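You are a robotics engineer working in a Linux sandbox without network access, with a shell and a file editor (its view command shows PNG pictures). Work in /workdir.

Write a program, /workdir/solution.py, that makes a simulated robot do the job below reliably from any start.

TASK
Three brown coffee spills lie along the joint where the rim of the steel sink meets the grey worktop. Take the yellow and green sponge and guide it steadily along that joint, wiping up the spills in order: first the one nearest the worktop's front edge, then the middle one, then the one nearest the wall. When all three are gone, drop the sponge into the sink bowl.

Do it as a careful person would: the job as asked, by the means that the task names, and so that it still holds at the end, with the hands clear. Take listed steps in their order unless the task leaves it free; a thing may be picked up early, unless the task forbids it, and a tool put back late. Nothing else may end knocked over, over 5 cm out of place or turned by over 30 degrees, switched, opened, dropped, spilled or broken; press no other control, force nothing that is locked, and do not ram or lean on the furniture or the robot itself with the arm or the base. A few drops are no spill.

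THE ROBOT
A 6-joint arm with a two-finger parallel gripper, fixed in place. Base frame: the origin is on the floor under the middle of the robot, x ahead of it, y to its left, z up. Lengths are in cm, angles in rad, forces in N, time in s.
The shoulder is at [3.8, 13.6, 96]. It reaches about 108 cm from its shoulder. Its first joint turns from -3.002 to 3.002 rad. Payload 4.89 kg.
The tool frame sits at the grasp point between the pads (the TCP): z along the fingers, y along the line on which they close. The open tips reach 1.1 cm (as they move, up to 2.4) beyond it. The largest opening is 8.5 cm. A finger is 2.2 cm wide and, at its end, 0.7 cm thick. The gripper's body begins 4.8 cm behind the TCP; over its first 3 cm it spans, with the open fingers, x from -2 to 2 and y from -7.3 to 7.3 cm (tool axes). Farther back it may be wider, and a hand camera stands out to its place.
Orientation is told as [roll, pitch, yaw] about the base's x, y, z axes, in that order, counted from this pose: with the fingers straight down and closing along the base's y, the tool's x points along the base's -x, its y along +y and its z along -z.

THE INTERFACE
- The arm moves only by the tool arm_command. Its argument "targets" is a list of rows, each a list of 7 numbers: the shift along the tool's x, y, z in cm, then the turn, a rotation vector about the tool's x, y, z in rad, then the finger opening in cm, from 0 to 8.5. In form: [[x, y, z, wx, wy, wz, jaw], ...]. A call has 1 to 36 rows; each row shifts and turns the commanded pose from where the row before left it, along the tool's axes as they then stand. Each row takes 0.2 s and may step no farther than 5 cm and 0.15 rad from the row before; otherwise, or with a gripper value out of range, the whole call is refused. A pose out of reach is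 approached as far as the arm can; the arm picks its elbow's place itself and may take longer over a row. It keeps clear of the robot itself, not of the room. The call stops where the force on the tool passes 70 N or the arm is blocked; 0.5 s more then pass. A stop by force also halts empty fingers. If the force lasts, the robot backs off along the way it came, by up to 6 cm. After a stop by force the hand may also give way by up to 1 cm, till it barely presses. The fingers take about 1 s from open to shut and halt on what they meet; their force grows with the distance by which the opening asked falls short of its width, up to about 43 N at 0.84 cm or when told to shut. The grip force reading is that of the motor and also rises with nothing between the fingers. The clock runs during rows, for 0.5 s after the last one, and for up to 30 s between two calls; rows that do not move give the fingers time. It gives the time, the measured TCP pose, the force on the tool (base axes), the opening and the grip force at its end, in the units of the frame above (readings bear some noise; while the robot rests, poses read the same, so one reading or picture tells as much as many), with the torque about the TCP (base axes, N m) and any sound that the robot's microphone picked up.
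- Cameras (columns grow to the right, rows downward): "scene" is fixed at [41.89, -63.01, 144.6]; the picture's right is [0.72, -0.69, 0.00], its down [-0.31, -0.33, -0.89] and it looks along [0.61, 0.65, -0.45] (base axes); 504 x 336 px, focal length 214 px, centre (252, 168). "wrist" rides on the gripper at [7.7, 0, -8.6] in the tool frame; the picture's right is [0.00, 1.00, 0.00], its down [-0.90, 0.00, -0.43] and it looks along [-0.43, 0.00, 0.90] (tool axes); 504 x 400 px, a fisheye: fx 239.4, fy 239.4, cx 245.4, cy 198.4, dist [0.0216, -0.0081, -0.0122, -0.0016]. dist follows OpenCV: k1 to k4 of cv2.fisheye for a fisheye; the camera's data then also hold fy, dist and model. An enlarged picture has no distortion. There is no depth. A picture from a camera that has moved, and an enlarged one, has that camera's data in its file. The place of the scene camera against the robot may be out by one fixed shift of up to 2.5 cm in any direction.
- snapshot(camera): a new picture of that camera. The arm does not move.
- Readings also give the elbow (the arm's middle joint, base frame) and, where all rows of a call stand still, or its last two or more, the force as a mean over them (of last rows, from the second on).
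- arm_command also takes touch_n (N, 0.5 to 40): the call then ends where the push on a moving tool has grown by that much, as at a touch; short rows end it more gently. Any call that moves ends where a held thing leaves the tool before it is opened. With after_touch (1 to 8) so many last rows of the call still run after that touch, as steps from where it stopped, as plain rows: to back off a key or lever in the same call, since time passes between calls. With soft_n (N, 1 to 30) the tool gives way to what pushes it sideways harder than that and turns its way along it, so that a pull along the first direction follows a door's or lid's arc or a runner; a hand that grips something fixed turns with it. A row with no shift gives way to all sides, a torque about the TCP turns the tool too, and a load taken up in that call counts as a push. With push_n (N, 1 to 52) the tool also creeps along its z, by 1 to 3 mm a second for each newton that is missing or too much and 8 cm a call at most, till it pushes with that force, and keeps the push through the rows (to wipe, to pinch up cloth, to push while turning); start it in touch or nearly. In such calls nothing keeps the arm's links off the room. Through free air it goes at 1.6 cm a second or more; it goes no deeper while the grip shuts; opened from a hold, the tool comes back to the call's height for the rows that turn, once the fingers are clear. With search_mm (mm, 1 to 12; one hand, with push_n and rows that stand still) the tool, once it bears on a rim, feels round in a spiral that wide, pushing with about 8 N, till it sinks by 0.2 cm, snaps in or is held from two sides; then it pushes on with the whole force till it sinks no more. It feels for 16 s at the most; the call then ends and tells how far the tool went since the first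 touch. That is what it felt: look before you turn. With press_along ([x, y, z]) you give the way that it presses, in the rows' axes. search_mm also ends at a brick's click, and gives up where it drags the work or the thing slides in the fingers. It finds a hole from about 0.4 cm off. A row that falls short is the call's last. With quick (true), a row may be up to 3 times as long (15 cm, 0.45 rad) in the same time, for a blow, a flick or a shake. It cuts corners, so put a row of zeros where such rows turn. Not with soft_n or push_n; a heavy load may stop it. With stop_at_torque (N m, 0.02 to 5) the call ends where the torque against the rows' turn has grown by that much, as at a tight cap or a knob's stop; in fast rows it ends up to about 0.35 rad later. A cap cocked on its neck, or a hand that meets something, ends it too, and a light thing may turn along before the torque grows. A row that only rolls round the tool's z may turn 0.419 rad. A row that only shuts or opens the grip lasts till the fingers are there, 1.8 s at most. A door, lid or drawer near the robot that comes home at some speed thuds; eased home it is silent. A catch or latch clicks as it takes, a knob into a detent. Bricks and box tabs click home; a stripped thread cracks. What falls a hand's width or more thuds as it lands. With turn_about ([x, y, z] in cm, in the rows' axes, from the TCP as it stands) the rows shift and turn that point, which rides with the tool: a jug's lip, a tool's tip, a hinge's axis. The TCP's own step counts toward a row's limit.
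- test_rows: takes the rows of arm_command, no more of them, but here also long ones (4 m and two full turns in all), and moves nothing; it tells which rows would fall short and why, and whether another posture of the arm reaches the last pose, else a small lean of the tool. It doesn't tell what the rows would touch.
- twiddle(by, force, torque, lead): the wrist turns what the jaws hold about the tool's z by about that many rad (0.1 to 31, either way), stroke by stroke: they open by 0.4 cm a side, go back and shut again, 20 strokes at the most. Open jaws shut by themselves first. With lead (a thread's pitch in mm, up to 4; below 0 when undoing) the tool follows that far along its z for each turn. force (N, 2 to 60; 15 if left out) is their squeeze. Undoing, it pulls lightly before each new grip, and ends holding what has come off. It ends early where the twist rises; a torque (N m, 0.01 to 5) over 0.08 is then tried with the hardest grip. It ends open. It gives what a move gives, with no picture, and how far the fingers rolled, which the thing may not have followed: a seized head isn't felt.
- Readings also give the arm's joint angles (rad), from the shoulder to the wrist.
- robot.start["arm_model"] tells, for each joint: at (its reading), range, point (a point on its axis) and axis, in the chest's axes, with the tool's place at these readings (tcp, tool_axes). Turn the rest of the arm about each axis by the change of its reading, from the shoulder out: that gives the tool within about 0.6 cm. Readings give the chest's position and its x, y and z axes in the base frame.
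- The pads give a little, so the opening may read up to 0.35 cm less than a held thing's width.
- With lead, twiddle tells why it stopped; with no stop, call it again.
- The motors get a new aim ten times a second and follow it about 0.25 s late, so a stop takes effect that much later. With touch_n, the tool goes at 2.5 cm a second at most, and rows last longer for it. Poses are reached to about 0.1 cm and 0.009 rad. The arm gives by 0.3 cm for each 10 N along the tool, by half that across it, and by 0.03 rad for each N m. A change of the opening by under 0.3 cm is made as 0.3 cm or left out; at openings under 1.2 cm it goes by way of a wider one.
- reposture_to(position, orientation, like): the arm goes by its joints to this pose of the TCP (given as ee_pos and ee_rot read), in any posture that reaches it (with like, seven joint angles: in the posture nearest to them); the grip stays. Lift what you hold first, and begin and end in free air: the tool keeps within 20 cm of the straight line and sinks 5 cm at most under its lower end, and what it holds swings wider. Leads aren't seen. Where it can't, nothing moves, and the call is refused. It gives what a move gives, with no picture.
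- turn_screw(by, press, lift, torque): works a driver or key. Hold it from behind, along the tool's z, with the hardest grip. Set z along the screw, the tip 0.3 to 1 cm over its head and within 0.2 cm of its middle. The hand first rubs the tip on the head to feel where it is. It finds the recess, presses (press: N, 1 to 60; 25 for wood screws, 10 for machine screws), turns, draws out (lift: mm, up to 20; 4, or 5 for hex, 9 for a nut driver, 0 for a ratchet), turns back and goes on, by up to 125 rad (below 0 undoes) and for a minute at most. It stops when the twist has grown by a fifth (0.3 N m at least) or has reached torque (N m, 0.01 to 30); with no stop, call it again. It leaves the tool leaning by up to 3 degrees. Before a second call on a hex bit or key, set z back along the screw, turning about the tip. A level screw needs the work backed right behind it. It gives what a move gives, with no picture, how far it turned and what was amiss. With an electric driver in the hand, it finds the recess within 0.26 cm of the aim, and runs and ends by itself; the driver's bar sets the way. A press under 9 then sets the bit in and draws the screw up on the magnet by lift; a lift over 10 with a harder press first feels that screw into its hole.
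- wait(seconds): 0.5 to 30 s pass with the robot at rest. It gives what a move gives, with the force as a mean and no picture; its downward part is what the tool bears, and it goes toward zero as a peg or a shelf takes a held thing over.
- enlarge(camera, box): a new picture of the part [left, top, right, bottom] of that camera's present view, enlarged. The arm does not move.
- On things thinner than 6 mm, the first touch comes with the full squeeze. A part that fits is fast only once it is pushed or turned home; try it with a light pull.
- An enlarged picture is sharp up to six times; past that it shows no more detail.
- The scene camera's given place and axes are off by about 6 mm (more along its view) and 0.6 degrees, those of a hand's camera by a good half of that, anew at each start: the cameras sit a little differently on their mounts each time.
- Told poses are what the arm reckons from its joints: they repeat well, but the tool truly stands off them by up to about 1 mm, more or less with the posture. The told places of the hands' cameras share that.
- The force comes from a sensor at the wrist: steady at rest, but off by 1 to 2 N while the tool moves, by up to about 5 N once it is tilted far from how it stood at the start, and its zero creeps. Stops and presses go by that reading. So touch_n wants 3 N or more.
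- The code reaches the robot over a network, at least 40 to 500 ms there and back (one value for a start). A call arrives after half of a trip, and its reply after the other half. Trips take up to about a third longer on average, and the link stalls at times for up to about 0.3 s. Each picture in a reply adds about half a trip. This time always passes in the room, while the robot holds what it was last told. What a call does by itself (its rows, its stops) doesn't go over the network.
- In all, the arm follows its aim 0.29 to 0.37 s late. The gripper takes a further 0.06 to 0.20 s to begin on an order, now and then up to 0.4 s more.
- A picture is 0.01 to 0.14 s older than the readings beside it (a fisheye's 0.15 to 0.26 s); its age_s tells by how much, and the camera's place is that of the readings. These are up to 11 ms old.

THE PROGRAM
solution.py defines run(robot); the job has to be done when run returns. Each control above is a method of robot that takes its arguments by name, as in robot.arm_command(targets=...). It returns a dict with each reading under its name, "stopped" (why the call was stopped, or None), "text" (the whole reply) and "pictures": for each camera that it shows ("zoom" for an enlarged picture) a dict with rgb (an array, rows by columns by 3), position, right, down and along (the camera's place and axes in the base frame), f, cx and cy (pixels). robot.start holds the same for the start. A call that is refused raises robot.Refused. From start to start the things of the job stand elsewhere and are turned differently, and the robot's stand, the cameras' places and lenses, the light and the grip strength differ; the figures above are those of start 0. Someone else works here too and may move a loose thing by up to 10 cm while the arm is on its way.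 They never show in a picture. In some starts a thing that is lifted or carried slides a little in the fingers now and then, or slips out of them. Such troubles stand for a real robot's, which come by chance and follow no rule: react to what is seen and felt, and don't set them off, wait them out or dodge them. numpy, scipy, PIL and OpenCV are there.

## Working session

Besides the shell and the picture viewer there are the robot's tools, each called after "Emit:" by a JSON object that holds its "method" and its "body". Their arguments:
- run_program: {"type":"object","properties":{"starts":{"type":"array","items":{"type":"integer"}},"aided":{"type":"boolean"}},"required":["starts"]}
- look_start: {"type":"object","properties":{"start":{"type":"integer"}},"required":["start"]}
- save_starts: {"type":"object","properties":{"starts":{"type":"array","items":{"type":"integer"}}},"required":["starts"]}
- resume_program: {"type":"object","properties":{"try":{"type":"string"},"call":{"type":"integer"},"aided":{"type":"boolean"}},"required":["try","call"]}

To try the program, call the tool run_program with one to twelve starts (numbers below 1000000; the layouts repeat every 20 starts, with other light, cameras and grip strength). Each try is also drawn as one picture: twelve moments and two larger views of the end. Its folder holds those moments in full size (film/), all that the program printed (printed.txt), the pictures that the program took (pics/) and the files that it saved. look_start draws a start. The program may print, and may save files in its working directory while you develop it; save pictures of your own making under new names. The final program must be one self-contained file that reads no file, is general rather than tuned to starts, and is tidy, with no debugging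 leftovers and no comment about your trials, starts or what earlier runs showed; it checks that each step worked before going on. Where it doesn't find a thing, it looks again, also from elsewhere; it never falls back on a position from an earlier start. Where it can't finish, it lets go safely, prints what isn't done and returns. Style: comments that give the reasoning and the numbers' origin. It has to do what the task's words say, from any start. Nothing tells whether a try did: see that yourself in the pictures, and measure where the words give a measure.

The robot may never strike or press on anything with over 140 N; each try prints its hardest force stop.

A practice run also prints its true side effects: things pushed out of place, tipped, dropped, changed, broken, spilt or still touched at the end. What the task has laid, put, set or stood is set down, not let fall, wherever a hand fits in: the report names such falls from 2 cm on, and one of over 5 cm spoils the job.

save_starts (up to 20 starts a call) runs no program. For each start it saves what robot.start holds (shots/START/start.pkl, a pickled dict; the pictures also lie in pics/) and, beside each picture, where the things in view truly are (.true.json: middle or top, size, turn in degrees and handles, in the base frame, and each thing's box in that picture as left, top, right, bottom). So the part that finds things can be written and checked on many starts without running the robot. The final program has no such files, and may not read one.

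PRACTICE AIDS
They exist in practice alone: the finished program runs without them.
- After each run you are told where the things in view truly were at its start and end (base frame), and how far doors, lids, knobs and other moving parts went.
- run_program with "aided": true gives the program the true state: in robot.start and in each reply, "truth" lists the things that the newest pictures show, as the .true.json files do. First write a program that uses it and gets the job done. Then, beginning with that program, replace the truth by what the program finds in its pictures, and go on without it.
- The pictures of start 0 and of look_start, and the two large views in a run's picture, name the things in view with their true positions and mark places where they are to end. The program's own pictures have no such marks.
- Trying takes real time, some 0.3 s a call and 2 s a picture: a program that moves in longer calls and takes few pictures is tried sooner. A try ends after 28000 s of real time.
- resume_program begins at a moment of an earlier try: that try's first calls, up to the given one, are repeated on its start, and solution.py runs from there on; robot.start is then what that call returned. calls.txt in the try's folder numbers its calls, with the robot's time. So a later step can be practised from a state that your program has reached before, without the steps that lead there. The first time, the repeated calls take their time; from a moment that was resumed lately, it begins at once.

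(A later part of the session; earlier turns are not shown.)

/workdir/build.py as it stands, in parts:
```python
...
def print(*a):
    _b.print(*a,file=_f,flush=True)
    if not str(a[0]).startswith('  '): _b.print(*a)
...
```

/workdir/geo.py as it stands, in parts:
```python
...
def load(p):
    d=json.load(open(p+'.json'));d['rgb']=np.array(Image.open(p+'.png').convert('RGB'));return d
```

```bash
cd /workdir && for s in 38 39 40 41 42 43 44 45 46 47 48 49; do echo == $s; grep -v '^      t' runs/006_start$s/log.txt | cut -c1-170; done
```

```text
== 38
   hover Sponge(centre=array([ 48.17, -25.59,  94.  ]), axis=array([0.21, 0.98, 0.  ]), length=9.317058563232422, width=6.271905422210693)
   felt 90.98 90.8
   between Sponge(centre=array([ 48.18, -25.52,  94.  ]), axis=array([0.21, 0.98, 0.  ]), length=9.325661659240723, width=6.275172710418701)
   spills [(-4.2, 4.5, 2.6), (-4.2, 15.5, 2.9), (-4.0, 26.1, 3.7)] [ 55.94 -11.79  90.8 ] [ 0.71 -0.71  0.  ]
   left [(-4.2, 4.5), (-4.2, 15.5), (-4.0, 26.1)]
   held 5.02 0.0 8.7 5.4
   pressed -0.04000000000000625 [-0.3, 0.2, 5.0]
   held 4.75 0.0 9.2 5.9
   held 4.68 0.0 9.5 6.2
   rest None -0.2600000000000051 [-2.9, 2.8, 6.1]
   held 4.6 0.0 9.4 6.2
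   rest None -0.23000000000000398 [-3.0, 2.7, 5.8]
   left []
   bowl Sponge(centre=array([81.42, -8.9 , 94.  ]), axis=array([0.71, 0.71, 0.  ]), length=4.313355445861816, width=2.9698524475097656)
Done: the three spills are wiped up and the sponge lies in the bowl.
== 39
   hover Sponge(centre=array([ 49.65, -22.91,  93.2 ]), axis=array([0.63, 0.78, 0.  ]), length=9.227384567260742, width=6.197282791137695)
   hover Sponge(centre=array([ 49.62, -22.91,  93.2 ]), axis=array([0.63, 0.78, 0.  ]), length=9.216354370117188, width=6.262271881103516)
   felt 91.03 90.0
   between Sponge(centre=array([ 49.8 , -22.85,  93.2 ]), axis=array([0.62, 0.78, 0.  ]), length=9.15178108215332, width=6.106394290924072)
   spills [(-4.2, 4.3, 2.6), (-4.2, 15.6, 2.9), (-4.0, 25.9, 3.4)] [58.66 -8.81 90.  ] [ 0.7  -0.71  0.  ]
   left [(-4.2, 4.3), (-4.2, 15.6), (-4.0, 25.9)]
   held 5.16 0.01 7.7 4.9
   pressed -0.0799999999999983 [-0.3, 0.4, 4.6]
   held 4.95 0.01 8.2 5.4
   held 4.81 0.0 8.4 5.6
   rest None -0.3100000000000023 [-2.6, 3.0, 5.9]
   held 4.88 0.0 8.4 5.6
   rest None -0.28000000000000114 [-3.1, 3.1, 5.6]
   left []
   bowl Sponge(centre=array([83.44, -6.67, 93.2 ]), axis=array([0.71, 0.71, 0.  ]), length=4.242644309997559, width=2.899142026901245)
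Done: the three spills are wiped up and the sponge lies in the bowl.
== 40
   hover Sponge(centre=array([ 50.22, -15.22,  94.2 ]), axis=array([0.27, 0.96, 0.  ]), length=9.258103370666504, width=6.249906063079834)
   felt 90.98 91.0
   between Sponge(centre=array([ 50.26, -15.14,  94.2 ]), axis=array([0.27, 0.96, 0.  ]), length=9.216894149780273, width=6.208697319030762)
   spills [(-4.3, 4.4, 4.1), (-4.2, 15.4, 2.9), (-4.1, 26.0, 3.6)] [59.31 -1.21 91.  ] [ 0.71 -0.7   0.  ]
   left [(-4.3, 4.4), (-4.2, 15.4), (-4.1, 26.0)]
   held 4.88 0.01 8.7 5.6
   pressed 0.06999999999999318 [0.4, -0.3, 5.2]
   held 4.67 0.01 9.2 6.0
   held 4.53 0.0 9.6 6.2
   rest None -0.21000000000000796 [-4.1, 2.9, 6.3]
   held 4.59 0.01 9.5 6.2
   rest None -0.18999999999999773 [-3.9, 2.7, 6.1]
   left []
   bowl Sponge(centre=array([84.78,  1.9 , 94.2 ]), axis=array([0.71, 0.71, 0.  ]), length=4.384066104888916, width=2.9698526859283447)
Done: the three spills are wiped up and the sponge lies in the bowl.
== 41
   hover Sponge(centre=array([ 51.99, -12.96,  94.6 ]), axis=array([-0.74,  0.67,  0.  ]), length=9.364858627319336, width=6.305476665496826)
   felt 90.98 91.4
   between Sponge(centre=array([ 52.01, -12.82,  94.6 ]), axis=array([-0.75,  0.66,  0.  ]), length=9.409051895141602, width=6.29484748840332)
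   spills [(-4.2, 4.5, 2.6), (-4.2, 15.7, 2.9), (-4.0, 26.3, 3.6)] [59.13 -1.09 91.4 ] [ 0.7  -0.71  0.  ]
   left [(-4.2, 4.5), (-4.2, 15.7), (-4.0, 26.3)]
   held 4.81 0.01 9.3 5.9
   pressed 0.0 [0.4, -0.5, 5.0]
   held 4.6 0.0 10.0 6.5
   held 4.45 0.01 10.4 6.7
   rest None -0.1599999999999966 [-4.0, 2.6, 6.0]
   held 4.46 0.0 10.3 6.6
   rest None -0.12999999999999545 [-3.3, 2.8, 5.7]
   left []
   bowl Sponge(centre=array([84.43,  1.56, 94.6 ]), axis=array([0.71, 0.71, 0.  ]), length=4.525487899780273, width=3.0405619144439697)
Done: the three spills are wiped up and the sponge lies in the bowl.
== 42
   hover Sponge(centre=array([ 54.27, -25.88,  94.3 ]), axis=array([-0.99,  0.14,  0.  ]), length=9.248957633972168, width=6.279107093811035)
   felt 90.99000000000001 91.1
   between Sponge(centre=array([ 54.18, -25.74,  94.3 ]), axis=array([-0.99,  0.13,  0.  ]), length=9.152338027954102, width=6.205084800720215)
   spills [(-4.1, 4.5, 2.5), (-4.1, 15.6, 2.9), (-3.9, 26.1, 3.6)] [ 62.68 -11.63  91.1 ] [ 0.71 -0.71  0.  ]
   left [(-4.1, 4.5), (-4.1, 15.6), (-3.9, 26.1)]
   held 4.95 0.0 8.7 5.5
   pressed 0.10999999999999943 [-0.1, 0.8, 5.0]
   held 4.74 0.0 9.2 6.0
   held 4.67 0.0 9.5 6.2
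   rest None -0.05000000000001137 [-2.4, 2.7, 5.5]
   held 4.6 0.0 9.5 6.2
   rest None -0.0800000000000125 [-2.7, 3.0, 5.7]
   left []
   bowl Sponge(centre=array([88.04, -8.73, 94.3 ]), axis=array([0.71, 0.71, 0.  ]), length=4.454777717590332, width=3.040557861328125)
Done: the three spills are wiped up and the sponge lies in the bowl.
== 43
   hover Sponge(centre=array([ 57.29, -20.83,  94.1 ]), axis=array([0.82, 0.57, 0.  ]), length=9.306473731994629, width=6.27531623840332)
   felt 91.01 90.9
   between Sponge(centre=array([ 57.34, -20.77,  94.1 ]), axis=array([0.83, 0.56, 0.  ]), length=9.260815620422363, width=6.198493003845215)
   spills [(-4.2, 4.4, 2.5), (-4.2, 15.5, 2.8), (-4.0, 26.0, 3.6)] [66.28 -8.66 90.9 ] [ 0.71 -0.71  0.  ]
   left [(-4.2, 4.4), (-4.2, 15.5), (-4.0, 26.0)]
   held 5.02 0.0 8.6 5.5
   pressed 0.0 [0.0, 0.0, 5.0]
   held 4.81 0.0 9.1 6.1
   held 4.74 0.0 9.4 6.2
   rest None -0.1599999999999966 [-2.9, 2.1, 5.4]
   held 4.74 0.0 9.3 6.2
   rest None -0.1599999999999966 [-3.2, 3.2, 6.1]
   left []
   bowl Sponge(centre=array([91.71, -6.47, 94.1 ]), axis=array([0.71, 0.71, 0.  ]), length=4.525486946105957, width=3.0405635833740234)
Done: the three spills are wiped up and the sponge lies in the bowl.
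== 44
   hover Sponge(centre=array([ 56.86, -21.63,  94.2 ]), axis=array([0.79, 0.62, 0.  ]), length=9.235475540161133, width=6.295833587646484)
   felt 91.0 91.0
   between Sponge(centre=array([ 56.93, -21.54,  94.2 ]), axis=array([0.79, 0.62, 0.  ]), length=9.228006362915039, width=6.22876501083374)
   spills [(-4.3, 4.4, 2.5), (-4.2, 15.5, 2.8), (-4.1, 26.0, 3.6)] [66.1  -8.53 91.  ] [ 0.71 -0.7   0.  ]
   left [(-4.3, 4.4), (-4.2, 15.5), (-4.1, 26.0)]
   held 4.95 0.01 8.8 5.7
   pressed 0.04000000000000625 [0.6, 0.9, 5.2]
   held 4.74 0.0 9.3 6.1
   held 4.6 0.01 9.5 6.3
   rest None -0.20000000000000284 [-2.0, 2.8, 5.7]
   held 4.59 0.05 9.6 6.4
   rest None -0.18999999999999773 [-3.9, 3.0, 6.1]
   left []
   bowl Sponge(centre=array([90.57, -5.92, 94.2 ]), axis=array([0.71, 0.71, 0.  ]), length=4.454777240753174, width=2.9698526859283447)
Done: the three spills are wiped up and the sponge lies in the bowl.
== 45
   hover Sponge(centre=array([ 52.63, -20.95,  94.2 ]), axis=array([-0.52,  0.85,  0.  ]), length=9.245762825012207, width=6.216142654418945)
   felt 90.99000000000001 91.0
   between Sponge(centre=array([ 52.64, -20.84,  94.2 ]), axis=array([-0.53,  0.85,  0.  ]), length=9.168981552124023, width=6.169188976287842)
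   spills [(-4.1, 4.3, 2.6), (-4.2, 15.6, 2.9), (-4.1, 26.1, 3.7)] [59.17 -8.43 91.  ] [ 0.71 -0.7   0.  ]
   left [(-4.1, 4.3), (-4.2, 15.6), (-4.1, 26.1)]
   held 4.89 0.02 8.6 5.6
   pressed 0.029999999999986926 [0.0, 0.1, 4.6]
   held 4.67 0.01 9.1 6.0
   held 4.53 0.01 9.4 6.2
   rest None -0.14000000000000057 [-2.6, 2.6, 5.3]
   held 4.53 0.01 9.5 6.3
   rest None -0.23000000000000398 [-3.4, 2.7, 6.2]
   left []
   bowl Sponge(centre=array([84.27, -6.04, 94.2 ]), axis=array([0.71, 0.71, 0.  ]), length=4.454777240753174, width=2.9698524475097656)
Done: the three spills are wiped up and the sponge lies in the bowl.
== 46
   hover Sponge(centre=array([ 51.43, -20.93,  94.8 ]), axis=array([0.3 , 0.95, 0.  ]), length=9.377656936645508, width=6.328292369842529)
   felt 90.97 91.6
   between Sponge(centre=array([ 51.48, -20.92,  94.8 ]), axis=array([0.32, 0.95, 0.  ]), length=9.455211639404297, width=6.419419288635254)
   spills [(-4.4, 4.4, 4.1), (-4.2, 15.8, 2.8), (-4.0, 26.4, 3.7)] [58.91 -8.01 91.6 ] [ 0.7  -0.71  0.  ]
   left [(-4.4, 4.4), (-4.2, 15.8), (-4.0, 26.4)]
   held 4.74 0.0 9.5 6.2
   pressed -0.04999999999999716 [-0.2, 0.3, 5.4]
   held 4.52 0.01 10.3 6.8
   held 4.38 0.01 10.7 6.9
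   rest None -0.20999999999999375 [-3.3, 2.2, 5.7]
   held 4.36 0.02 10.7 7.0
   rest None -0.23999999999999488 [-4.2, 2.5, 5.6]
   left []
   bowl Sponge(centre=array([83.83, -5.36, 94.8 ]), axis=array([0.71, 0.71, 0.  ]), length=4.454776763916016, width=2.9698526859283447)
Done: the three spills are wiped up and the sponge lies in the bowl.
== 47
   hover Sponge(centre=array([ 44.58, -19.86,  94.7 ]), axis=array([-0.06,  1.  ,  0.  ]), length=9.310839653015137, width=6.2659735679626465)
   felt 90.97 91.5
   between Sponge(centre=array([ 44.58, -19.85,  94.7 ]), axis=array([-0.06,  1.  ,  0.  ]), length=9.342673301696777, width=6.300872325897217)
   spills [(-4.2, 4.5, 2.6), (-4.1, 15.6, 3.0), (-4.0, 26.3, 3.6)] [52.4  -7.96 91.5 ] [ 0.7  -0.71  0.  ]
   left [(-4.2, 4.5), (-4.1, 15.6), (-4.0, 26.3)]
   held 4.74 0.0 9.3 5.9
   pressed -0.060000000000002274 [-0.3, -0.7, 4.6]
   held 4.53 0.0 10.0 6.5
   held 4.31 0.0 10.5 6.8
   rest None -0.3199999999999932 [-4.9, 1.9, 5.9]
   held 4.31 0.0 10.5 6.8
   rest None -0.35999999999999943 [-4.8, 1.8, 6.0]
   left []
   bowl Sponge(centre=array([78.32, -5.24, 94.7 ]), axis=array([0.75, 0.66, 0.  ]), length=4.442935466766357, width=3.0145516395568848)
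Done: the three spills are wiped up and the sponge lies in the bowl.
== 48
   hover Sponge(centre=array([ 55.02, -19.85,  94.9 ]), axis=array([-0.86,  0.5 ,  0.  ]), length=9.235235214233398, width=6.283991813659668)
   felt 91.09 91.7
   between Sponge(centre=array([ 54.95, -19.82,  94.9 ]), axis=array([-0.86,  0.51,  0.  ]), length=9.221941947937012, width=6.205475807189941)
   spills [(-4.2, 4.4, 2.6), (-4.2, 15.6, 2.9), (-4.0, 26.2, 3.6)] [62.57 -4.57 91.7 ] [ 0.71 -0.7   0.  ]
   left [(-4.2, 4.4), (-4.2, 15.6), (-4.0, 26.2)]
   held 4.81 0.0 9.3 5.9
   pressed 0.04000000000000625 [-0.4, -0.1, 4.5]
   held 4.53 0.01 9.8 6.5
   held 4.38 0.02 10.3 6.7
   rest None -0.14000000000000057 [-3.7, 2.1, 5.3]
   held 4.41 0.02 10.1 6.6
   rest None -0.07000000000000739 [-3.7, 2.1, 5.4]
   left []
   bowl Sponge(centre=array([88.38, -1.36, 94.9 ]), axis=array([0.73, 0.68, 0.  ]), length=4.513049125671387, width=2.9827020168304443)
Done: the three spills are wiped up and the sponge lies in the bowl.
== 49
   hover Sponge(centre=array([ 49.27, -19.74,  94.7 ]), axis=array([0.81, 0.58, 0.  ]), length=9.241687774658203, width=6.27737283706665)
   felt 90.93 91.5
   between Sponge(centre=array([ 49.33, -19.65,  94.7 ]), axis=array([0.81, 0.58, 0.  ]), length=9.171939849853516, width=6.161124229431152)
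   spills [(-4.3, 4.3, 4.2), (-4.1, 15.4, 2.9), (-3.9, 25.9, 3.6)] [55.69 -5.08 91.5 ] [ 0.71 -0.7   0.  ]
   left [(-4.3, 4.3), (-4.1, 15.4), (-3.9, 25.9)]
   held 4.95 0.0 9.3 5.8
   pressed 0.22999999999998977 [0.2, 0.3, 4.2]
   held 4.74 0.0 9.6 6.2
   held 4.67 0.0 9.8 6.3
   rest None 0.0899999999999892 [-2.2, 2.7, 5.8]
   held 4.67 0.01 9.9 6.4
   rest None 0.03999999999999204 [-2.9, 2.2, 6.0]
   left []
   bowl Sponge(centre=array([81.05, -2.82, 94.7 ]), axis=array([0.71, 0.71, 0.  ]), length=4.525487422943115, width=3.0405631065368652)
Done: the three spills are wiped up and the sponge lies in the bowl.
```

View /workdir/runs/006_start44/film.png

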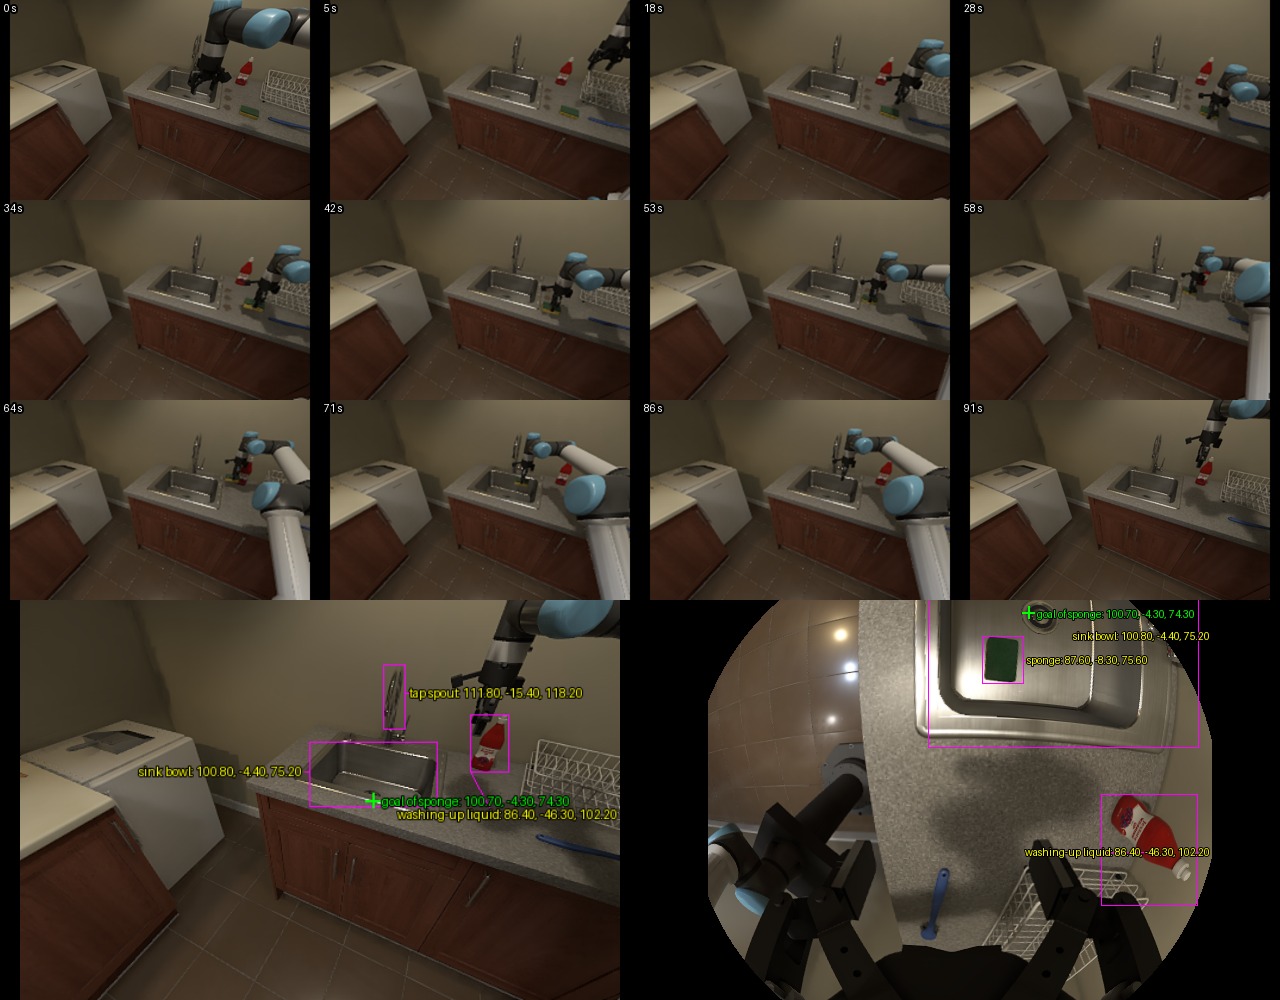

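Emit:
{"method": "run_program", "body": {"starts": [1003,2517,7308,15029,33334,64012,120455,250001,377786,512347,800018,999990]}}

```text
start 1003: the program ran to its end; ended at 84 s after 40 calls; force stops 0; side effects: none; picture: runs/007_start1003/film.png
truly, at the start (base frame, cm): sponge middle [57.4, -20.6, 92.6]; sink bowl middle [100.8, -4.4, 75.2], turned -135.0 degrees; dish brush middle [39.7, -36.4, 93.0], turned -147.0 degrees; dish rack middle [55.3, -63.3, 97.3], turned -147.0 degrees
truly, at the end (base frame, cm): sponge middle [89.4, -7.6, 75.6]; sink bowl middle [100.8, -4.4, 75.2], turned -135.0 degrees; tap spout middle [111.8, -15.4, 118.2], turned to 0.0 degrees (shut 0.0, open 60.0); washing-up liquid middle [86.4, -46.3, 102.2], turned -147.0 degrees
truly, parts that move: tap spout turns from 0 (shut) to 60 (open) degrees: 0 at the start, 0 to 0 on the way, 0 at the end; tap lever turns from 0 (shut) to 40 (open) degrees: 0 at the start, 0 to 0 on the way, 0 at the end; right sink unit sink cupboard door turns from 0 (shut) to 94 (open) degrees: 0 at the start, 0 to 0 on the way, 0 at the end
Done: the three spills are wiped up and the sponge lies in the bowl.

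start 2517: the program ran to its end; ended at 82 s after 41 calls; force stops 0; side effects: none; picture: runs/007_start2517/film.png
truly, at the start (base frame, cm): sponge middle [50.3, -22.7, 92.6]; sink bowl middle [93.8, -4.4, 75.2], turned -135.0 degrees; dish brush middle [32.6, -36.4, 93.0], turned -147.0 degrees
truly, at the end (base frame, cm): sponge middle [82.5, -7.7, 75.6]; sink bowl middle [93.8, -4.4, 75.2], turned -135.0 degrees; tap spout middle [104.8, -15.4, 118.2], turned to 0.0 degrees (shut 0.0, open 60.0); washing-up liquid middle [79.3, -46.3, 102.2], turned -147.0 degrees
truly, parts that move: tap spout turns from 0 (shut) to 60 (open) degrees: 0 at the start, 0 to 0 on the way, 0 at the end; tap lever turns from 0 (shut) to 40 (open) degrees: 0 at the start, 0 to 0 on the way, 0 at the end
Done: the three spills are wiped up and the sponge lies in the bowl.

start 7308: the program ran to its end; ended at 80 s after 40 calls; force stops 0; side effects: none; picture: runs/007_start7308/film.png
truly, at the start (base frame, cm): sponge middle [55.2, -19.7, 92.6]; sink bowl middle [97.3, -0.9, 75.2], turned -135.0 degrees; dish brush middle [36.2, -32.9, 93.0], turned -147.0 degrees; dish rack middle [51.7, -59.7, 97.3], turned -147.0 degrees
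truly, at the end (base frame, cm): sponge middle [85.9, -4.5, 75.6]; sink bowl middle [97.3, -0.9, 75.2], turned -135.0 degrees; tap spout middle [108.3, -11.9, 118.2], turned to 0.0 degrees (shut 0.0, open 60.0); washing-up liquid middle [82.8, -42.7, 102.2], turned -147.0 degrees
truly, parts that move: tap spout turns from 0 (shut) to 60 (open) degrees: 0 at the start, 0 to 0 on the way, 0 at the end; tap lever turns from 0 (shut) to 40 (open) degrees: 0 at the start, 0 to 0 on the way, 0 at the end; right sink unit sink cupboard door turns from 0 (shut) to 94 (open) degrees: 0 at the start, 0 to 0 on the way, 0 at the end
Done: the three spills are wiped up and the sponge lies in the bowl.

start 15029: the program ran to its end; ended at 89 s after 40 calls; force stops 0; side effects: none; picture: runs/007_start15029/film.png
truly, at the start (base frame, cm): sponge middle [49.2, -19.6, 92.6]; sink bowl middle [90.2, -0.9, 75.2], turned -135.0 degrees
truly, at the end (base frame, cm): sponge middle [79.1, -4.2, 75.6]; sink bowl middle [90.2, -0.9, 75.2], turned -135.0 degrees; tap spout middle [101.2, -11.9, 118.2], turned to 0.0 degrees (shut 0.0, open 60.0); washing-up liquid middle [75.8, -42.7, 102.2], turned -147.0 degrees
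truly, parts that move: tap spout turns from 0 (shut) to 60 (open) degrees: 0 at the start, 0 to 0 on the way, 0 at the end; tap lever turns from 0 (shut) to 40 (open) degrees: 0 at the start, 0 to 0 on the way, 0 at the end; right sink unit sink cupboard door turns from 0 (shut) to 94 (open) degrees: 0 at the start, 0 to 0 on the way, 0 at the end
Done: the three spills are wiped up and the sponge lies in the bowl.

start 33334: the program ran to its end; ended at 91 s after 40 calls; force stops 0; side effects: none; picture: runs/007_start33334/film.png
truly, at the start (base frame, cm): sponge middle [51.3, -23.4, 92.6]; sink bowl middle [93.8, -4.4, 75.2], turned -135.0 degrees
truly, at the end (base frame, cm): sponge middle [82.9, -7.9, 75.6]; sink bowl middle [93.8, -4.4, 75.2], turned -135.0 degrees; tap spout middle [104.8, -15.4, 118.2], turned to 0.0 degrees (shut 0.0, open 60.0); washing-up liquid middle [79.3, -46.3, 102.2], turned -147.0 degrees
truly, parts that move: tap spout turns from 0 (shut) to 60 (open) degrees: 0 at the start, 0 to 0 on the way, 0 at the end; tap lever turns from 0 (shut) to 40 (open) degrees: 0 at the start, 0 to 0 on the way, 0 at the end; right sink unit sink cupboard door turns from 0 (shut) to 94 (open) degrees: 0 at the start, 0 to 0 on the way, 0 at the end
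Done: the three spills are wiped up and the sponge lies in the bowl.

start 64012: the program ran to its end; ended at 89 s after 41 calls; force stops 0; side effects: none; picture: runs/007_start64012/film.png
truly, at the start (base frame, cm): sponge middle [50.8, -28.4, 92.6]; sink bowl middle [93.8, -11.5, 75.2], turned -135.0 degrees; dish brush middle [32.6, -43.5, 93.0], turned -147.0 degrees; dish rack middle [48.2, -70.3, 97.3], turned -147.0 degrees
truly, at the end (base frame, cm): sponge middle [81.9, -14.9, 75.6]; sink bowl middle [93.8, -11.5, 75.2], turned -135.0 degrees; washing-up liquid middle [79.3, -53.4, 102.2], turned -147.0 degrees
truly, parts that move: tap lever turns from 0 (shut) to 40 (open) degrees: 0 at the start, 0 to 0 on the way, 0 at the end; tap spout turns from 0 (shut) to 60 (open) degrees: 0 at the start, 0 to 0 on the way, 0 at the end
Done: the three spills are wiped up and the sponge lies in the bowl.

start 120455: the program ran to its end; ended at 81 s after 41 calls; force stops 0; side effects: none; picture: runs/007_start120455/film.png
truly, at the start (base frame, cm): sponge middle [55.4, -16.2, 92.6]; sink bowl middle [97.3, -0.9, 75.2], turned -135.0 degrees
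truly, at the end (base frame, cm): sponge middle [85.6, -3.7, 75.6]; sink bowl middle [97.3, -0.9, 75.2], turned -135.0 degrees; tap spout middle [108.3, -11.9, 118.2], turned to 0.0 degrees (shut 0.0, open 60.0); washing-up liquid middle [82.8, -42.7, 102.2], turned -147.0 degrees
truly, parts that move: tap spout turns from 0 (shut) to 60 (open) degrees: 0 at the start, 0 to 0 on the way, 0 at the end; tap lever turns from 0 (shut) to 40 (open) degrees: 0 at the start, 0 to 0 on the way, 0 at the end
Done: the three spills are wiped up and the sponge lies in the bowl.

start 250001: the program ran to its end; ended at 98 s after 40 calls; force stops 0; side effects: none; picture: runs/007_start250001/film.png
truly, at the start (base frame, cm): sponge middle [52.0, -12.9, 92.6]; sink bowl middle [93.8, 2.6, 75.2], turned -135.0 degrees; dish brush middle [32.6, -29.3, 93.0], turned -147.0 degrees; dish rack middle [48.2, -56.2, 97.3], turned -147.0 degrees; washing-up liquid middle [79.3, -39.2, 102.2], turned -147.0 degrees
truly, at the end (base frame, cm): sponge middle [81.4, -1.7, 75.6]; sink bowl middle [93.8, 2.6, 75.2], turned -135.0 degrees; tap spout middle [104.8, -8.4, 118.2], turned to 0.0 degrees (shut 0.0, open 60.0); washing-up liquid middle [79.3, -39.2, 102.2], turned -147.0 degrees
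truly, parts that move: tap spout turns from 0 (shut) to 60 (open) degrees: 0 at the start, 0 to 0 on the way, 0 at the end; tap lever turns from 0 (shut) to 40 (open) degrees: 0 at the start, 0 to 0 on the way, 0 at the end; right sink unit sink cupboard door turns from 0 (shut) to 94 (open) degrees: 0 at the start, 0 to 0 on the way, 0 at the end
Done: the three spills are wiped up and the sponge lies in the bowl.

start 377786: the program ran to its end; ended at 86 s after 40 calls; force stops 0; side effects: none; picture: runs/007_start377786/film.png
truly, at the start (base frame, cm): sponge middle [51.8, -20.8, 92.6]; sink bowl middle [93.8, -4.4, 75.2], turned -135.0 degrees
truly, at the end (base frame, cm): sponge middle [82.2, -7.3, 75.6]; sink bowl middle [93.8, -4.4, 75.2], turned -135.0 degrees; tap spout middle [104.8, -15.4, 118.2], turned to 0.0 degrees (shut 0.0, open 60.0); washing-up liquid middle [79.3, -46.3, 102.2], turned -147.0 degrees
truly, parts that move: tap spout turns from 0 (shut) to 60 (open) degrees: 0 at the start, 0 to 0 on the way, 0 at the end; tap lever turns from 0 (shut) to 40 (open) degrees: 0 at the start, 0 to 0 on the way, 0 at the end
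Done: the three spills are wiped up and the sponge lies in the bowl.

start 512347: the program ran to its end; ended at 79 s after 40 calls; force stops 0; side effects: none; picture: runs/007_start512347/film.png
truly, at the start (base frame, cm): sponge middle [44.6, -20.1, 92.6]; sink bowl middle [86.7, -4.4, 75.2], turned -135.0 degrees
truly, at the end (base frame, cm): sponge middle [74.5, -8.5, 75.6]; sink bowl middle [86.7, -4.4, 75.2], turned -135.0 degrees; tap spout middle [97.7, -15.4, 118.2], turned to 0.0 degrees (shut 0.0, open 60.0); washing-up liquid middle [72.2, -46.3, 102.2], turned -147.0 degrees
truly, parts that move: tap spout turns from 0 (shut) to 60 (open) degrees: 0 at the start, 0 to 0 on the way, 0 at the end; tap lever turns from 0 (shut) to 40 (open) degrees: 0 at the start, 0 to 0 on the way, 0 at the end
Done: the three spills are wiped up and the sponge lies in the bowl.

start 800018: the program ran to its end; ended at 88 s after 41 calls; force stops 0; side effects: none; picture: runs/007_start800018/film.png
truly, at the start (base frame, cm): sponge middle [47.9, -25.7, 92.6]; sink bowl middle [90.2, -8.0, 75.2], turned -135.0 degrees; dish brush middle [29.1, -39.9, 93.0], turned -147.0 degrees; washing-up liquid middle [75.7, -49.8, 102.2], turned -147.0 degrees
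truly, at the end (base frame, cm): sponge middle [78.5, -12.2, 75.6]; sink bowl middle [90.2, -8.0, 75.2], turned -135.0 degrees; tap spout middle [101.2, -19.0, 118.2], turned to 0.0 degrees (shut 0.0, open 60.0); washing-up liquid middle [75.7, -49.8, 102.2], turned -147.0 degrees
truly, parts that move: tap spout turns from 0 (shut) to 60 (open) degrees: 0 at the start, 0 to 0 on the way, 0 at the end; tap lever turns from 0 (shut) to 40 (open) degrees: 0 at the start, 0 to 0 on the way, 0 at the end; right sink unit sink cupboard door turns from 0 (shut) to 94 (open) degrees: 0 at the start, 0 to 0 on the way, 0 at the end
Done: the three spills are wiped up and the sponge lies in the bowl.

start 999990: the program ran to its end; ended at 82 s after 41 calls; force stops 0; side effects: none; picture: runs/007_start999990/film.png
truly, at the start (base frame, cm): sponge middle [46.5, -25.6, 92.6]; sink bowl middle [90.2, -8.0, 75.2], turned -135.0 degrees
truly, at the end (base frame, cm): sponge middle [77.8, -12.7, 75.6]; sink bowl middle [90.2, -8.0, 75.2], turned -135.0 degrees; tap spout middle [101.2, -19.0, 118.2], turned to 0.0 degrees (shut 0.0, open 60.0); washing-up liquid middle [75.8, -49.8, 102.2], turned -147.0 degrees
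truly, parts that move: tap spout turns from 0 (shut) to 60 (open) degrees: 0 at the start, 0 to 0 on the way, 0 at the end; tap lever turns from 0 (shut) to 40 (open) degrees: 0 at the start, 0 to 0 on the way, 0 at the end
Done: the three spills are wiped up and the sponge lies in the bowl.
```

```bash
cd /workdir && python -c "
import pickle,numpy as np
s=pickle.load(open('shots/3/start.pkl','rb'))
print(s.keys()); 
import pprint; pprint.pprint(s['arm_model'])
"
```

```text
dict_keys(['stopped', 'text', 't', 'ee_pos', 'ee_rot', 'ft_force', 'ft_torque', 'finger_gap', 'gripper_force', 'joint angles', 'elbow', 'chest position', 'chest axes', 'pictures', 'arm_model'])
{'at': [-0.43389, -0.15673, 0.0, 1.49243, 1.33588, 1.56853, -0.43441],
 'axis': [[0.0, 0.0, 1.0],
          [0.4204, 0.9073, 0.0],
          [0.0, 0.0, 0.0],
          [0.4204, 0.9073, 0.0],
          [-0.4204, -0.9073, 0.0],
          [-0.9073, 0.4204, -0.0003],
          [0.0012, 0.0019, -1.0]],
 'point': [[6.0, 0.0, 0.0],
           [11.8, 12.52, 0.0],
           [11.8, 12.52, 0.0],
           [0.27, 3.43, 41.98],
           [34.86, -12.6, 51.11],
           [40.2, -1.08, 51.11],
           [49.28, -5.26, 41.12]],
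 'range': [[-2.96706, 2.96706],
           [-1.65806, 1.95477],
           [0.0, 0.0],
           [0.03491, 2.86234],
           [-1.15192, 4.76475],
           [-2.96706, 2.96706],
           [-3.05433, 3.05433]],
 'slides': [False, False, False, False, False, False, False],
 'tcp': [49.3, -5.24, 26.91],
 'tool_axes': [[-1.0, -0.0005, -0.0012],
               [-0.0005, 1.0, 0.0019],
               [0.0012, 0.0019, -1.0]]}
```

```bash
cd /workdir && for d in runs/007_*; do echo == $d $(grep -E 'held|pressed' $d/log.txt | awk '{printf "%s:%s/%s ", $1,$2,$3}') $(grep felt $d/log.txt) $(grep -c hover $d/log.txt); done; cat runs/007_start1003/log.txt | cut -c1-220; sed -n 318,341p main.py
```

```text
== runs/007_start1003 held:4.81/0.01 pressed:0.09000000000000341/[-0.1, held:4.46/0.0 held:4.38/0.01 held:4.33/0.03 felt 91.0 91.9 1
== runs/007_start120455 held:4.88/0.0 pressed:0.01999999999999602/[-0.4, held:4.6/0.0 held:4.59/0.01 held:4.51/0.01 felt 90.95 91.2 1
== runs/007_start15029 held:4.67/0.01 pressed:-0.010000000000005116/[0.1, held:4.45/0.01 held:4.29/0.0 held:4.21/0.01 felt 91.04 91.7 1
== runs/007_start250001 held:5.16/0.0 pressed:0.01999999999999602/[-0.8, held:4.95/0.01 held:4.81/0.01 held:4.81/0.01 felt 90.99000000000001 90.1 1
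== runs/007_start2517 held:4.81/0.0 pressed:-0.009999999999990905/[0.4, held:4.52/0.01 held:4.29/0.02 held:4.35/0.02 felt 91.0 91.6 1
== runs/007_start33334 held:4.81/0.01 pressed:0.11999999999999034/[-0.7, held:4.52/0.01 held:4.38/0.01 held:4.35/0.03 felt 90.99000000000001 91.5 1
== runs/007_start377786 held:4.88/0.01 pressed:0.04999999999999716/[-0.4, held:4.68/0.01 held:4.59/0.01 held:4.5/0.02 felt 91.02000000000001 91.6 1
== runs/007_start512347 held:5.02/0.0 pressed:0.020000000000010232/[-0.1, held:4.88/0.0 held:4.67/0.0 held:4.74/0.0 felt 90.97 90.7 1
== runs/007_start64012 held:4.95/0.0 pressed:0.04999999999999716/[1.0, held:4.74/0.0 held:4.67/0.0 held:4.67/0.0 felt 90.99000000000001 90.8 1
== runs/007_start7308 held:4.88/0.0 pressed:0.030000000000001137/[-0.3, held:4.66/0.01 held:4.6/0.0 held:4.6/0.0 felt 91.01 90.7 1
== runs/007_start800018 held:4.81/0.0 pressed:0.0799999999999983/[-0.4, held:4.6/0.0 held:4.49/0.01 held:4.45/0.01 felt 91.0 91.4 1
== runs/007_start999990 held:4.88/0.0 pressed:-0.010000000000005116/[0.4, held:4.74/0.01 held:4.6/0.01 held:4.53/0.01 felt 91.03 90.9 1
      t 1.9 [58.2, -31.62, 118.97] yaw -0.375 F [-0.5, 0.9, -0.2] gap 8.53 0.0 None []
      t 4.3 [64.08, -16.69, 119.03] yaw -0.374 F [-0.7, -0.2, 0.5] gap 8.53 0.1 None []
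      t 6.2 [64.1, -16.67, 120.88] yaw -0.374 F [-0.2, 0.0, -0.1] gap 8.53 0.0 None []
      t 8.1 [74.34, -22.09, 120.82] yaw -0.787 F [-0.4, 0.0, -0.2] gap 8.53 0.0 None []
      t 10.0 [74.33, -22.09, 120.83] yaw -0.787 F [-0.4, 0.2, -0.2] gap 8.53 0.1 None []
      t 14.0 [57.47, -20.91, 103.9] yaw -2.553 F [0.0, -0.5, 0.1] gap 8.53 0.1 None []
   hover Sponge(centre=array([ 57.27, -20.39,  95.1 ]), axis=array([0.82, 0.57, 0.  ]), length=9.279592514038086, width=6.287641525268555)
      t 18.6 [57.28, -20.42, 95.22] yaw -2.553 F [-0.2, 0.1, 0.5] gap 8.53 0.0 None []
      t 24.0 [57.26, -20.45, 92.1] yaw -2.553 F [-0.1, 0.1, 0.8] gap 8.53 0.3 stopped in row 24: the force on the tool changed by as much as was asked; the commanded pose now lies on the r []
   felt 91.0 91.9
      t 25.3 [57.27, -20.36, 94.33] yaw -2.553 F [-0.5, -0.1, -0.4] gap 8.53 0.1 None []
   between Sponge(centre=array([ 57.36, -20.41,  95.1 ]), axis=array([0.82, 0.57, 0.  ]), length=9.29709529876709, width=6.223361492156982)
      t 28.7 [57.32, -20.43, 94.44] yaw -2.551 F [-0.7, 0.0, 4.0] gap 4.91 6.2 None []
      t 31.0 [57.24, -20.34, 101.8] yaw -2.551 F [-0.3, 0.3, -0.1] gap 4.84 4.7 None []
      t 33.4 [68.72, -27.7, 101.89] yaw -2.363 F [-0.6, 0.0, -0.4] gap 4.84 4.8 None []
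   spills [(-4.1, 4.6, 2.7), (-4.1, 15.7, 2.8), (-3.9, 26.2, 3.6)] [66.09 -8.   91.9 ] [ 0.7  -0.71  0.  ]
      t 35.1 [68.7, -27.13, 101.9] yaw -2.363 F [-0.1, 0.1, 0.3] gap 4.84 4.8 None []
   left [(-4.1, 4.6), (-4.1, 15.7), (-3.9, 26.2)]
   held 4.81 0.01 9.6 6.1
      t 38.1 [61.63, -10.41, 97.27] yaw -2.355 F [0.0, -0.1, -0.5] gap 4.84 4.1 None []
      t 40.2 [61.64, -10.34, 94.7] yaw -2.355 F [-0.4, -0.4, 1.7] gap 4.96 5.2 stopped in row 7: the force on the tool changed by as much as was asked; the commanded pose now lies on the ro []
      t 43.0 [61.65, -10.37, 94.39] yaw -2.355 F [-0.1, 0.0, 5.0] gap 4.91 6.1 None []
   pressed 0.09000000000000341 [-0.1, 0.0, 5.0]
   held 4.46 0.0 10.3 6.7
      t 48.5 [71.28, -19.69, 94.13] yaw -2.355 F [-3.9, 3.0, 5.9] gap 4.91 6.2 None []
   held 4.38 0.01 10.8 6.9
   rest None -0.1700000000000017 [-3.9, 3.0, 5.9]
      t 53.3 [79.45, -27.64, 94.12] yaw -2.355 F [-4.7, 2.6, 5.9] gap 4.91 6.5 None []
   held 4.33 0.03 10.7 7.0
   rest None -0.1799999999999926 [-4.7, 2.6, 5.9]
      t 57.2 [85.67, -33.89, 94.14] yaw -2.355 F [-4.4, 3.2, 6.0] gap 4.91 6.7 None []
      t 59.2 [85.83, -33.98, 101.57] yaw -2.355 F [-0.2, 0.1, -0.8] gap 4.89 4.9 None []
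      t 61.9 [68.62, -27.12, 102.0] yaw -2.363 F [-0.3, -0.1, -0.2] gap 4.89 4.1 None []
   left []
      t 65.7 [88.72, -8.12, 101.85] yaw -2.363 F [-0.3, -0.3, 0.1] gap 4.89 4.5 None []
      t 73.7 [88.78, -8.16, 83.82] yaw -2.363 F [-0.5, 0.3, 0.1] gap 4.89 4.3 None []
      t 75.2 [88.79, -8.15, 81.83] yaw -2.363 F [-0.6, 0.0, -0.4] gap 4.89 4.8 None []
      t 77.3 [88.79, -8.16, 81.83] yaw -2.363 F [-0.6, 0.1, -0.1] gap 8.53 0.0 None []
      t 79.7 [88.75, -8.0, 103.88] yaw -2.363 F [-0.2, -0.5, -0.7] gap 8.53 0.0 None []
      t 81.0 [88.81, -8.14, 104.01] yaw -2.363 F [-0.6, -0.4, -0.8] gap 8.53 0.1 None []
   bowl Sponge(centre=array([91.53, -5.21, 95.1 ]), axis=array([0.73, 0.68, 0.  ]), length=4.410703659057617, width=2.9827077388763428)
      t 83.8 [69.47, -11.62, 120.81] yaw -2.359 F [0.1, -0.3, 0.1] gap 8.53 0.2 None []
Done: the three spills are wiped up and the sponge lies in the bowl.
            if held and not self.holds():
                raise Slipped()
            if self.reading["stopped"]:
                return False
        return True

    def rows_to(self, goal, facing, step):
        def yaw(direction, position):
            # Counted from the arm's own bearing, so that the wrist turns the way it has room.
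            bearing = np.arctan2(position[1], position[0])
            return bearing + wrapped(np.arctan2(-direction[1], -direction[0]) - bearing)

        def upright(angle):
            return Rotation.from_rotvec(angle * UP) * Rotation.from_matrix(self.DOWN)

        shift, first, last = goal - self.position, yaw(self.facing, self.position), yaw(facing, goal)
        lean = (upright(first).inv() * Rotation.from_matrix(self.axes)).as_rotvec()
        turn = abs(last - first) + np.linalg.norm(lean)
        count = int(max(np.linalg.norm(shift) / step, turn / 0.13)) + 1     # a row may turn 0.15
        poses = [upright(first + (last - first) * t) * Rotation.from_rotvec(lean * (1 - t))
                 for t in np.linspace(0.0, 1.0, count + 1)]
        return [[*before.inv().apply(shift / count), *(before.inv() * after).as_rotvec()]
                for before, after in zip(poses, poses[1:])]
```

```bash
cd /workdir && ls shots/0 shots/0/pics; cat shots/0/pics/*scene*.true.json | head -c 3500
```

```text
shots/0:
pics
start.pkl

shots/0/pics:
000_scene.json
000_scene.png
000_scene.true.json
000_wrist.json
000_wrist.png
000_wrist.true.json
{"time_s": 0.0, "things": [{"name": "sponge", "centre": [50.1, -15.3, 92.6], "corners": [[54.3, -11.9, 91.3], [48.5, -10.2, 92.7], [46.0, -18.8, 93.9], [51.8, -20.5, 91.3]], "top_z": 94.2, "box": [138, 251, 169, 293]}, {"name": "sink bowl", "centre": [93.8, 2.6, 75.2], "size": [46.8, 38.1, 31.6], "yaw": -135.0, "tilt": 0, "foot_top_z": [59.4, 91.0], "box": [180, 166, 278, 224]}]}
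```

```bash
cd /workdir && ls runs/007_start1003 runs/007_start1003/pics runs/007_start1003/film; cat runs/007_start1003/calls.txt | cut -c1-150; cat mont.py geo.py
```

```text
runs/007_start1003:
calls.txt
film
film.png
log.txt
pics
printed.txt
solution.py

runs/007_start1003/film:
00_0s.png
01_6s.png
02_14s.png
03_24s.png
04_31s.png
05_38s.png
06_49s.png
07_57s.png
08_66s.png
09_74s.png
10_80s.png
11_84s.png

runs/007_start1003/pics:
000_scene.json
000_scene.png
000_wrist.json
000_wrist.png
002_wrist.json
002_wrist.png
004_wrist.json
004_wrist.png
008_wrist.json
008_wrist.png
012_wrist.json
012_wrist.png
017_wrist.json
017_wrist.png
022_wrist.json
022_wrist.png
024_wrist.json
024_wrist.png
029_wrist.json
029_wrist.png
033_wrist.json
033_wrist.png
035_wrist.json
035_wrist.png
040_wrist.json
040_wrist.png
050_wrist.json
050_wrist.png
1 1.9 s arm_command
2 2.1 s snapshot
3 4.3 s arm_command
4 4.4 s snapshot
5 6.2 s arm_command
6 8.1 s arm_command
7 8.3 s snapshot
8 10.0 s arm_command
9 14.0 s arm_command
10 14.1 s snapshot
11 18.6 s arm_command
12 24.0 s arm_command
13 25.3 s arm_command
14 25.5 s snapshot
15 28.7 s arm_command
16 31.0 s arm_command
17 33.4 s arm_command
18 33.5 s snapshot
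19 35.1 s arm_command
20 35.2 s snapshot
21 38.1 s arm_command
22 40.2 s arm_command
23 43.0 s arm_command
24 43.1 s snapshot
25 48.5 s arm_command
26 48.6 s snapshot
27 53.3 s arm_command
28 53.4 s snapshot
29 57.2 s arm_command
30 59.2 s arm_command
31 61.9 s arm_command
32 62.1 s snapshot
33 65.7 s arm_command
34 73.7 s arm_command
35 75.2 s arm_command
36 77.3 s arm_command
37 79.7 s arm_command
38 81.0 s arm_command
39 81.1 s snapshot
40 83.8 s arm_command
import sys,glob,os
from PIL import Image,ImageDraw
def mont(files,out,cols=4,w=504,h=400):
    M=Image.new('RGB',(w*cols,h*((len(files)+cols-1)//cols)))
    for i,f in enumerate(files):
        im=Image.open(f).convert('RGB');im.thumbnail((w,h));ImageDraw.Draw(im).text((3,3),f.replace('runs/','').replace('/pics',''),fill=(255,255,0))
        M.paste(im,((i%cols)*w,(i//cols)*h))
    M.save(out)
if __name__=='__main__': mont(sys.argv[2:],sys.argv[1])
import pickle,json,numpy as np,cv2
from PIL import Image
def project(pic,P):
    d=P-np.asarray(pic['position'],float)
    x=d@np.asarray(pic['right']);y=d@np.asarray(pic['down']);z=d@np.asarray(pic['along'])
    if pic.get('model')=='fisheye':
        r=np.hypot(x,y)+1e-9;th=np.arctan2(r,z);k=pic['dist']
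        td=th*(1+k[0]*th**2+k[1]*th**4+k[2]*th**6+k[3]*th**8)
        u=pic['cx']+pic['f']*td*x/r;v=pic['cy']+pic['fy']*td*y/r
        ok=th<1.15
    else:
        zz=np.maximum(z,1e-6);u=pic['cx']+pic['f']*x/zz;v=pic['cy']+pic['f']*y/zz;ok=z>1
    return u,v,ok
U=np.array([1,1,0])/2**.5;V=np.array([1,-1,0])/2**.5
def rect(pic,c,z,ur,vr,s=10):
    # columns: -u, rows: -v (wall at top)
    uu=np.arange(ur[1],ur[0],-1/s);vv=np.arange(vr[1],vr[0],-1/s)
    P=np.array([c[0],c[1],z])+uu[None,:,None]*U+vv[:,None,None]*V
    u,v,ok=project(pic,P)
    im=cv2.remap(pic['rgb'],u.astype('f4'),v.astype('f4'),cv2.INTER_CUBIC)
    im[~ok]=0
    return im
def load(p):
    d=json.load(open(p+'.json'));d['rgb']=np.array(Image.open(p+'.png').convert('RGB'));return d
```

```bash
cd /workdir && python mont.py /tmp/m.png runs/007_start1003/pics/{008,012,017,022,024,029,033,035,040,050}_wrist.png
```

```text
(no output)
```

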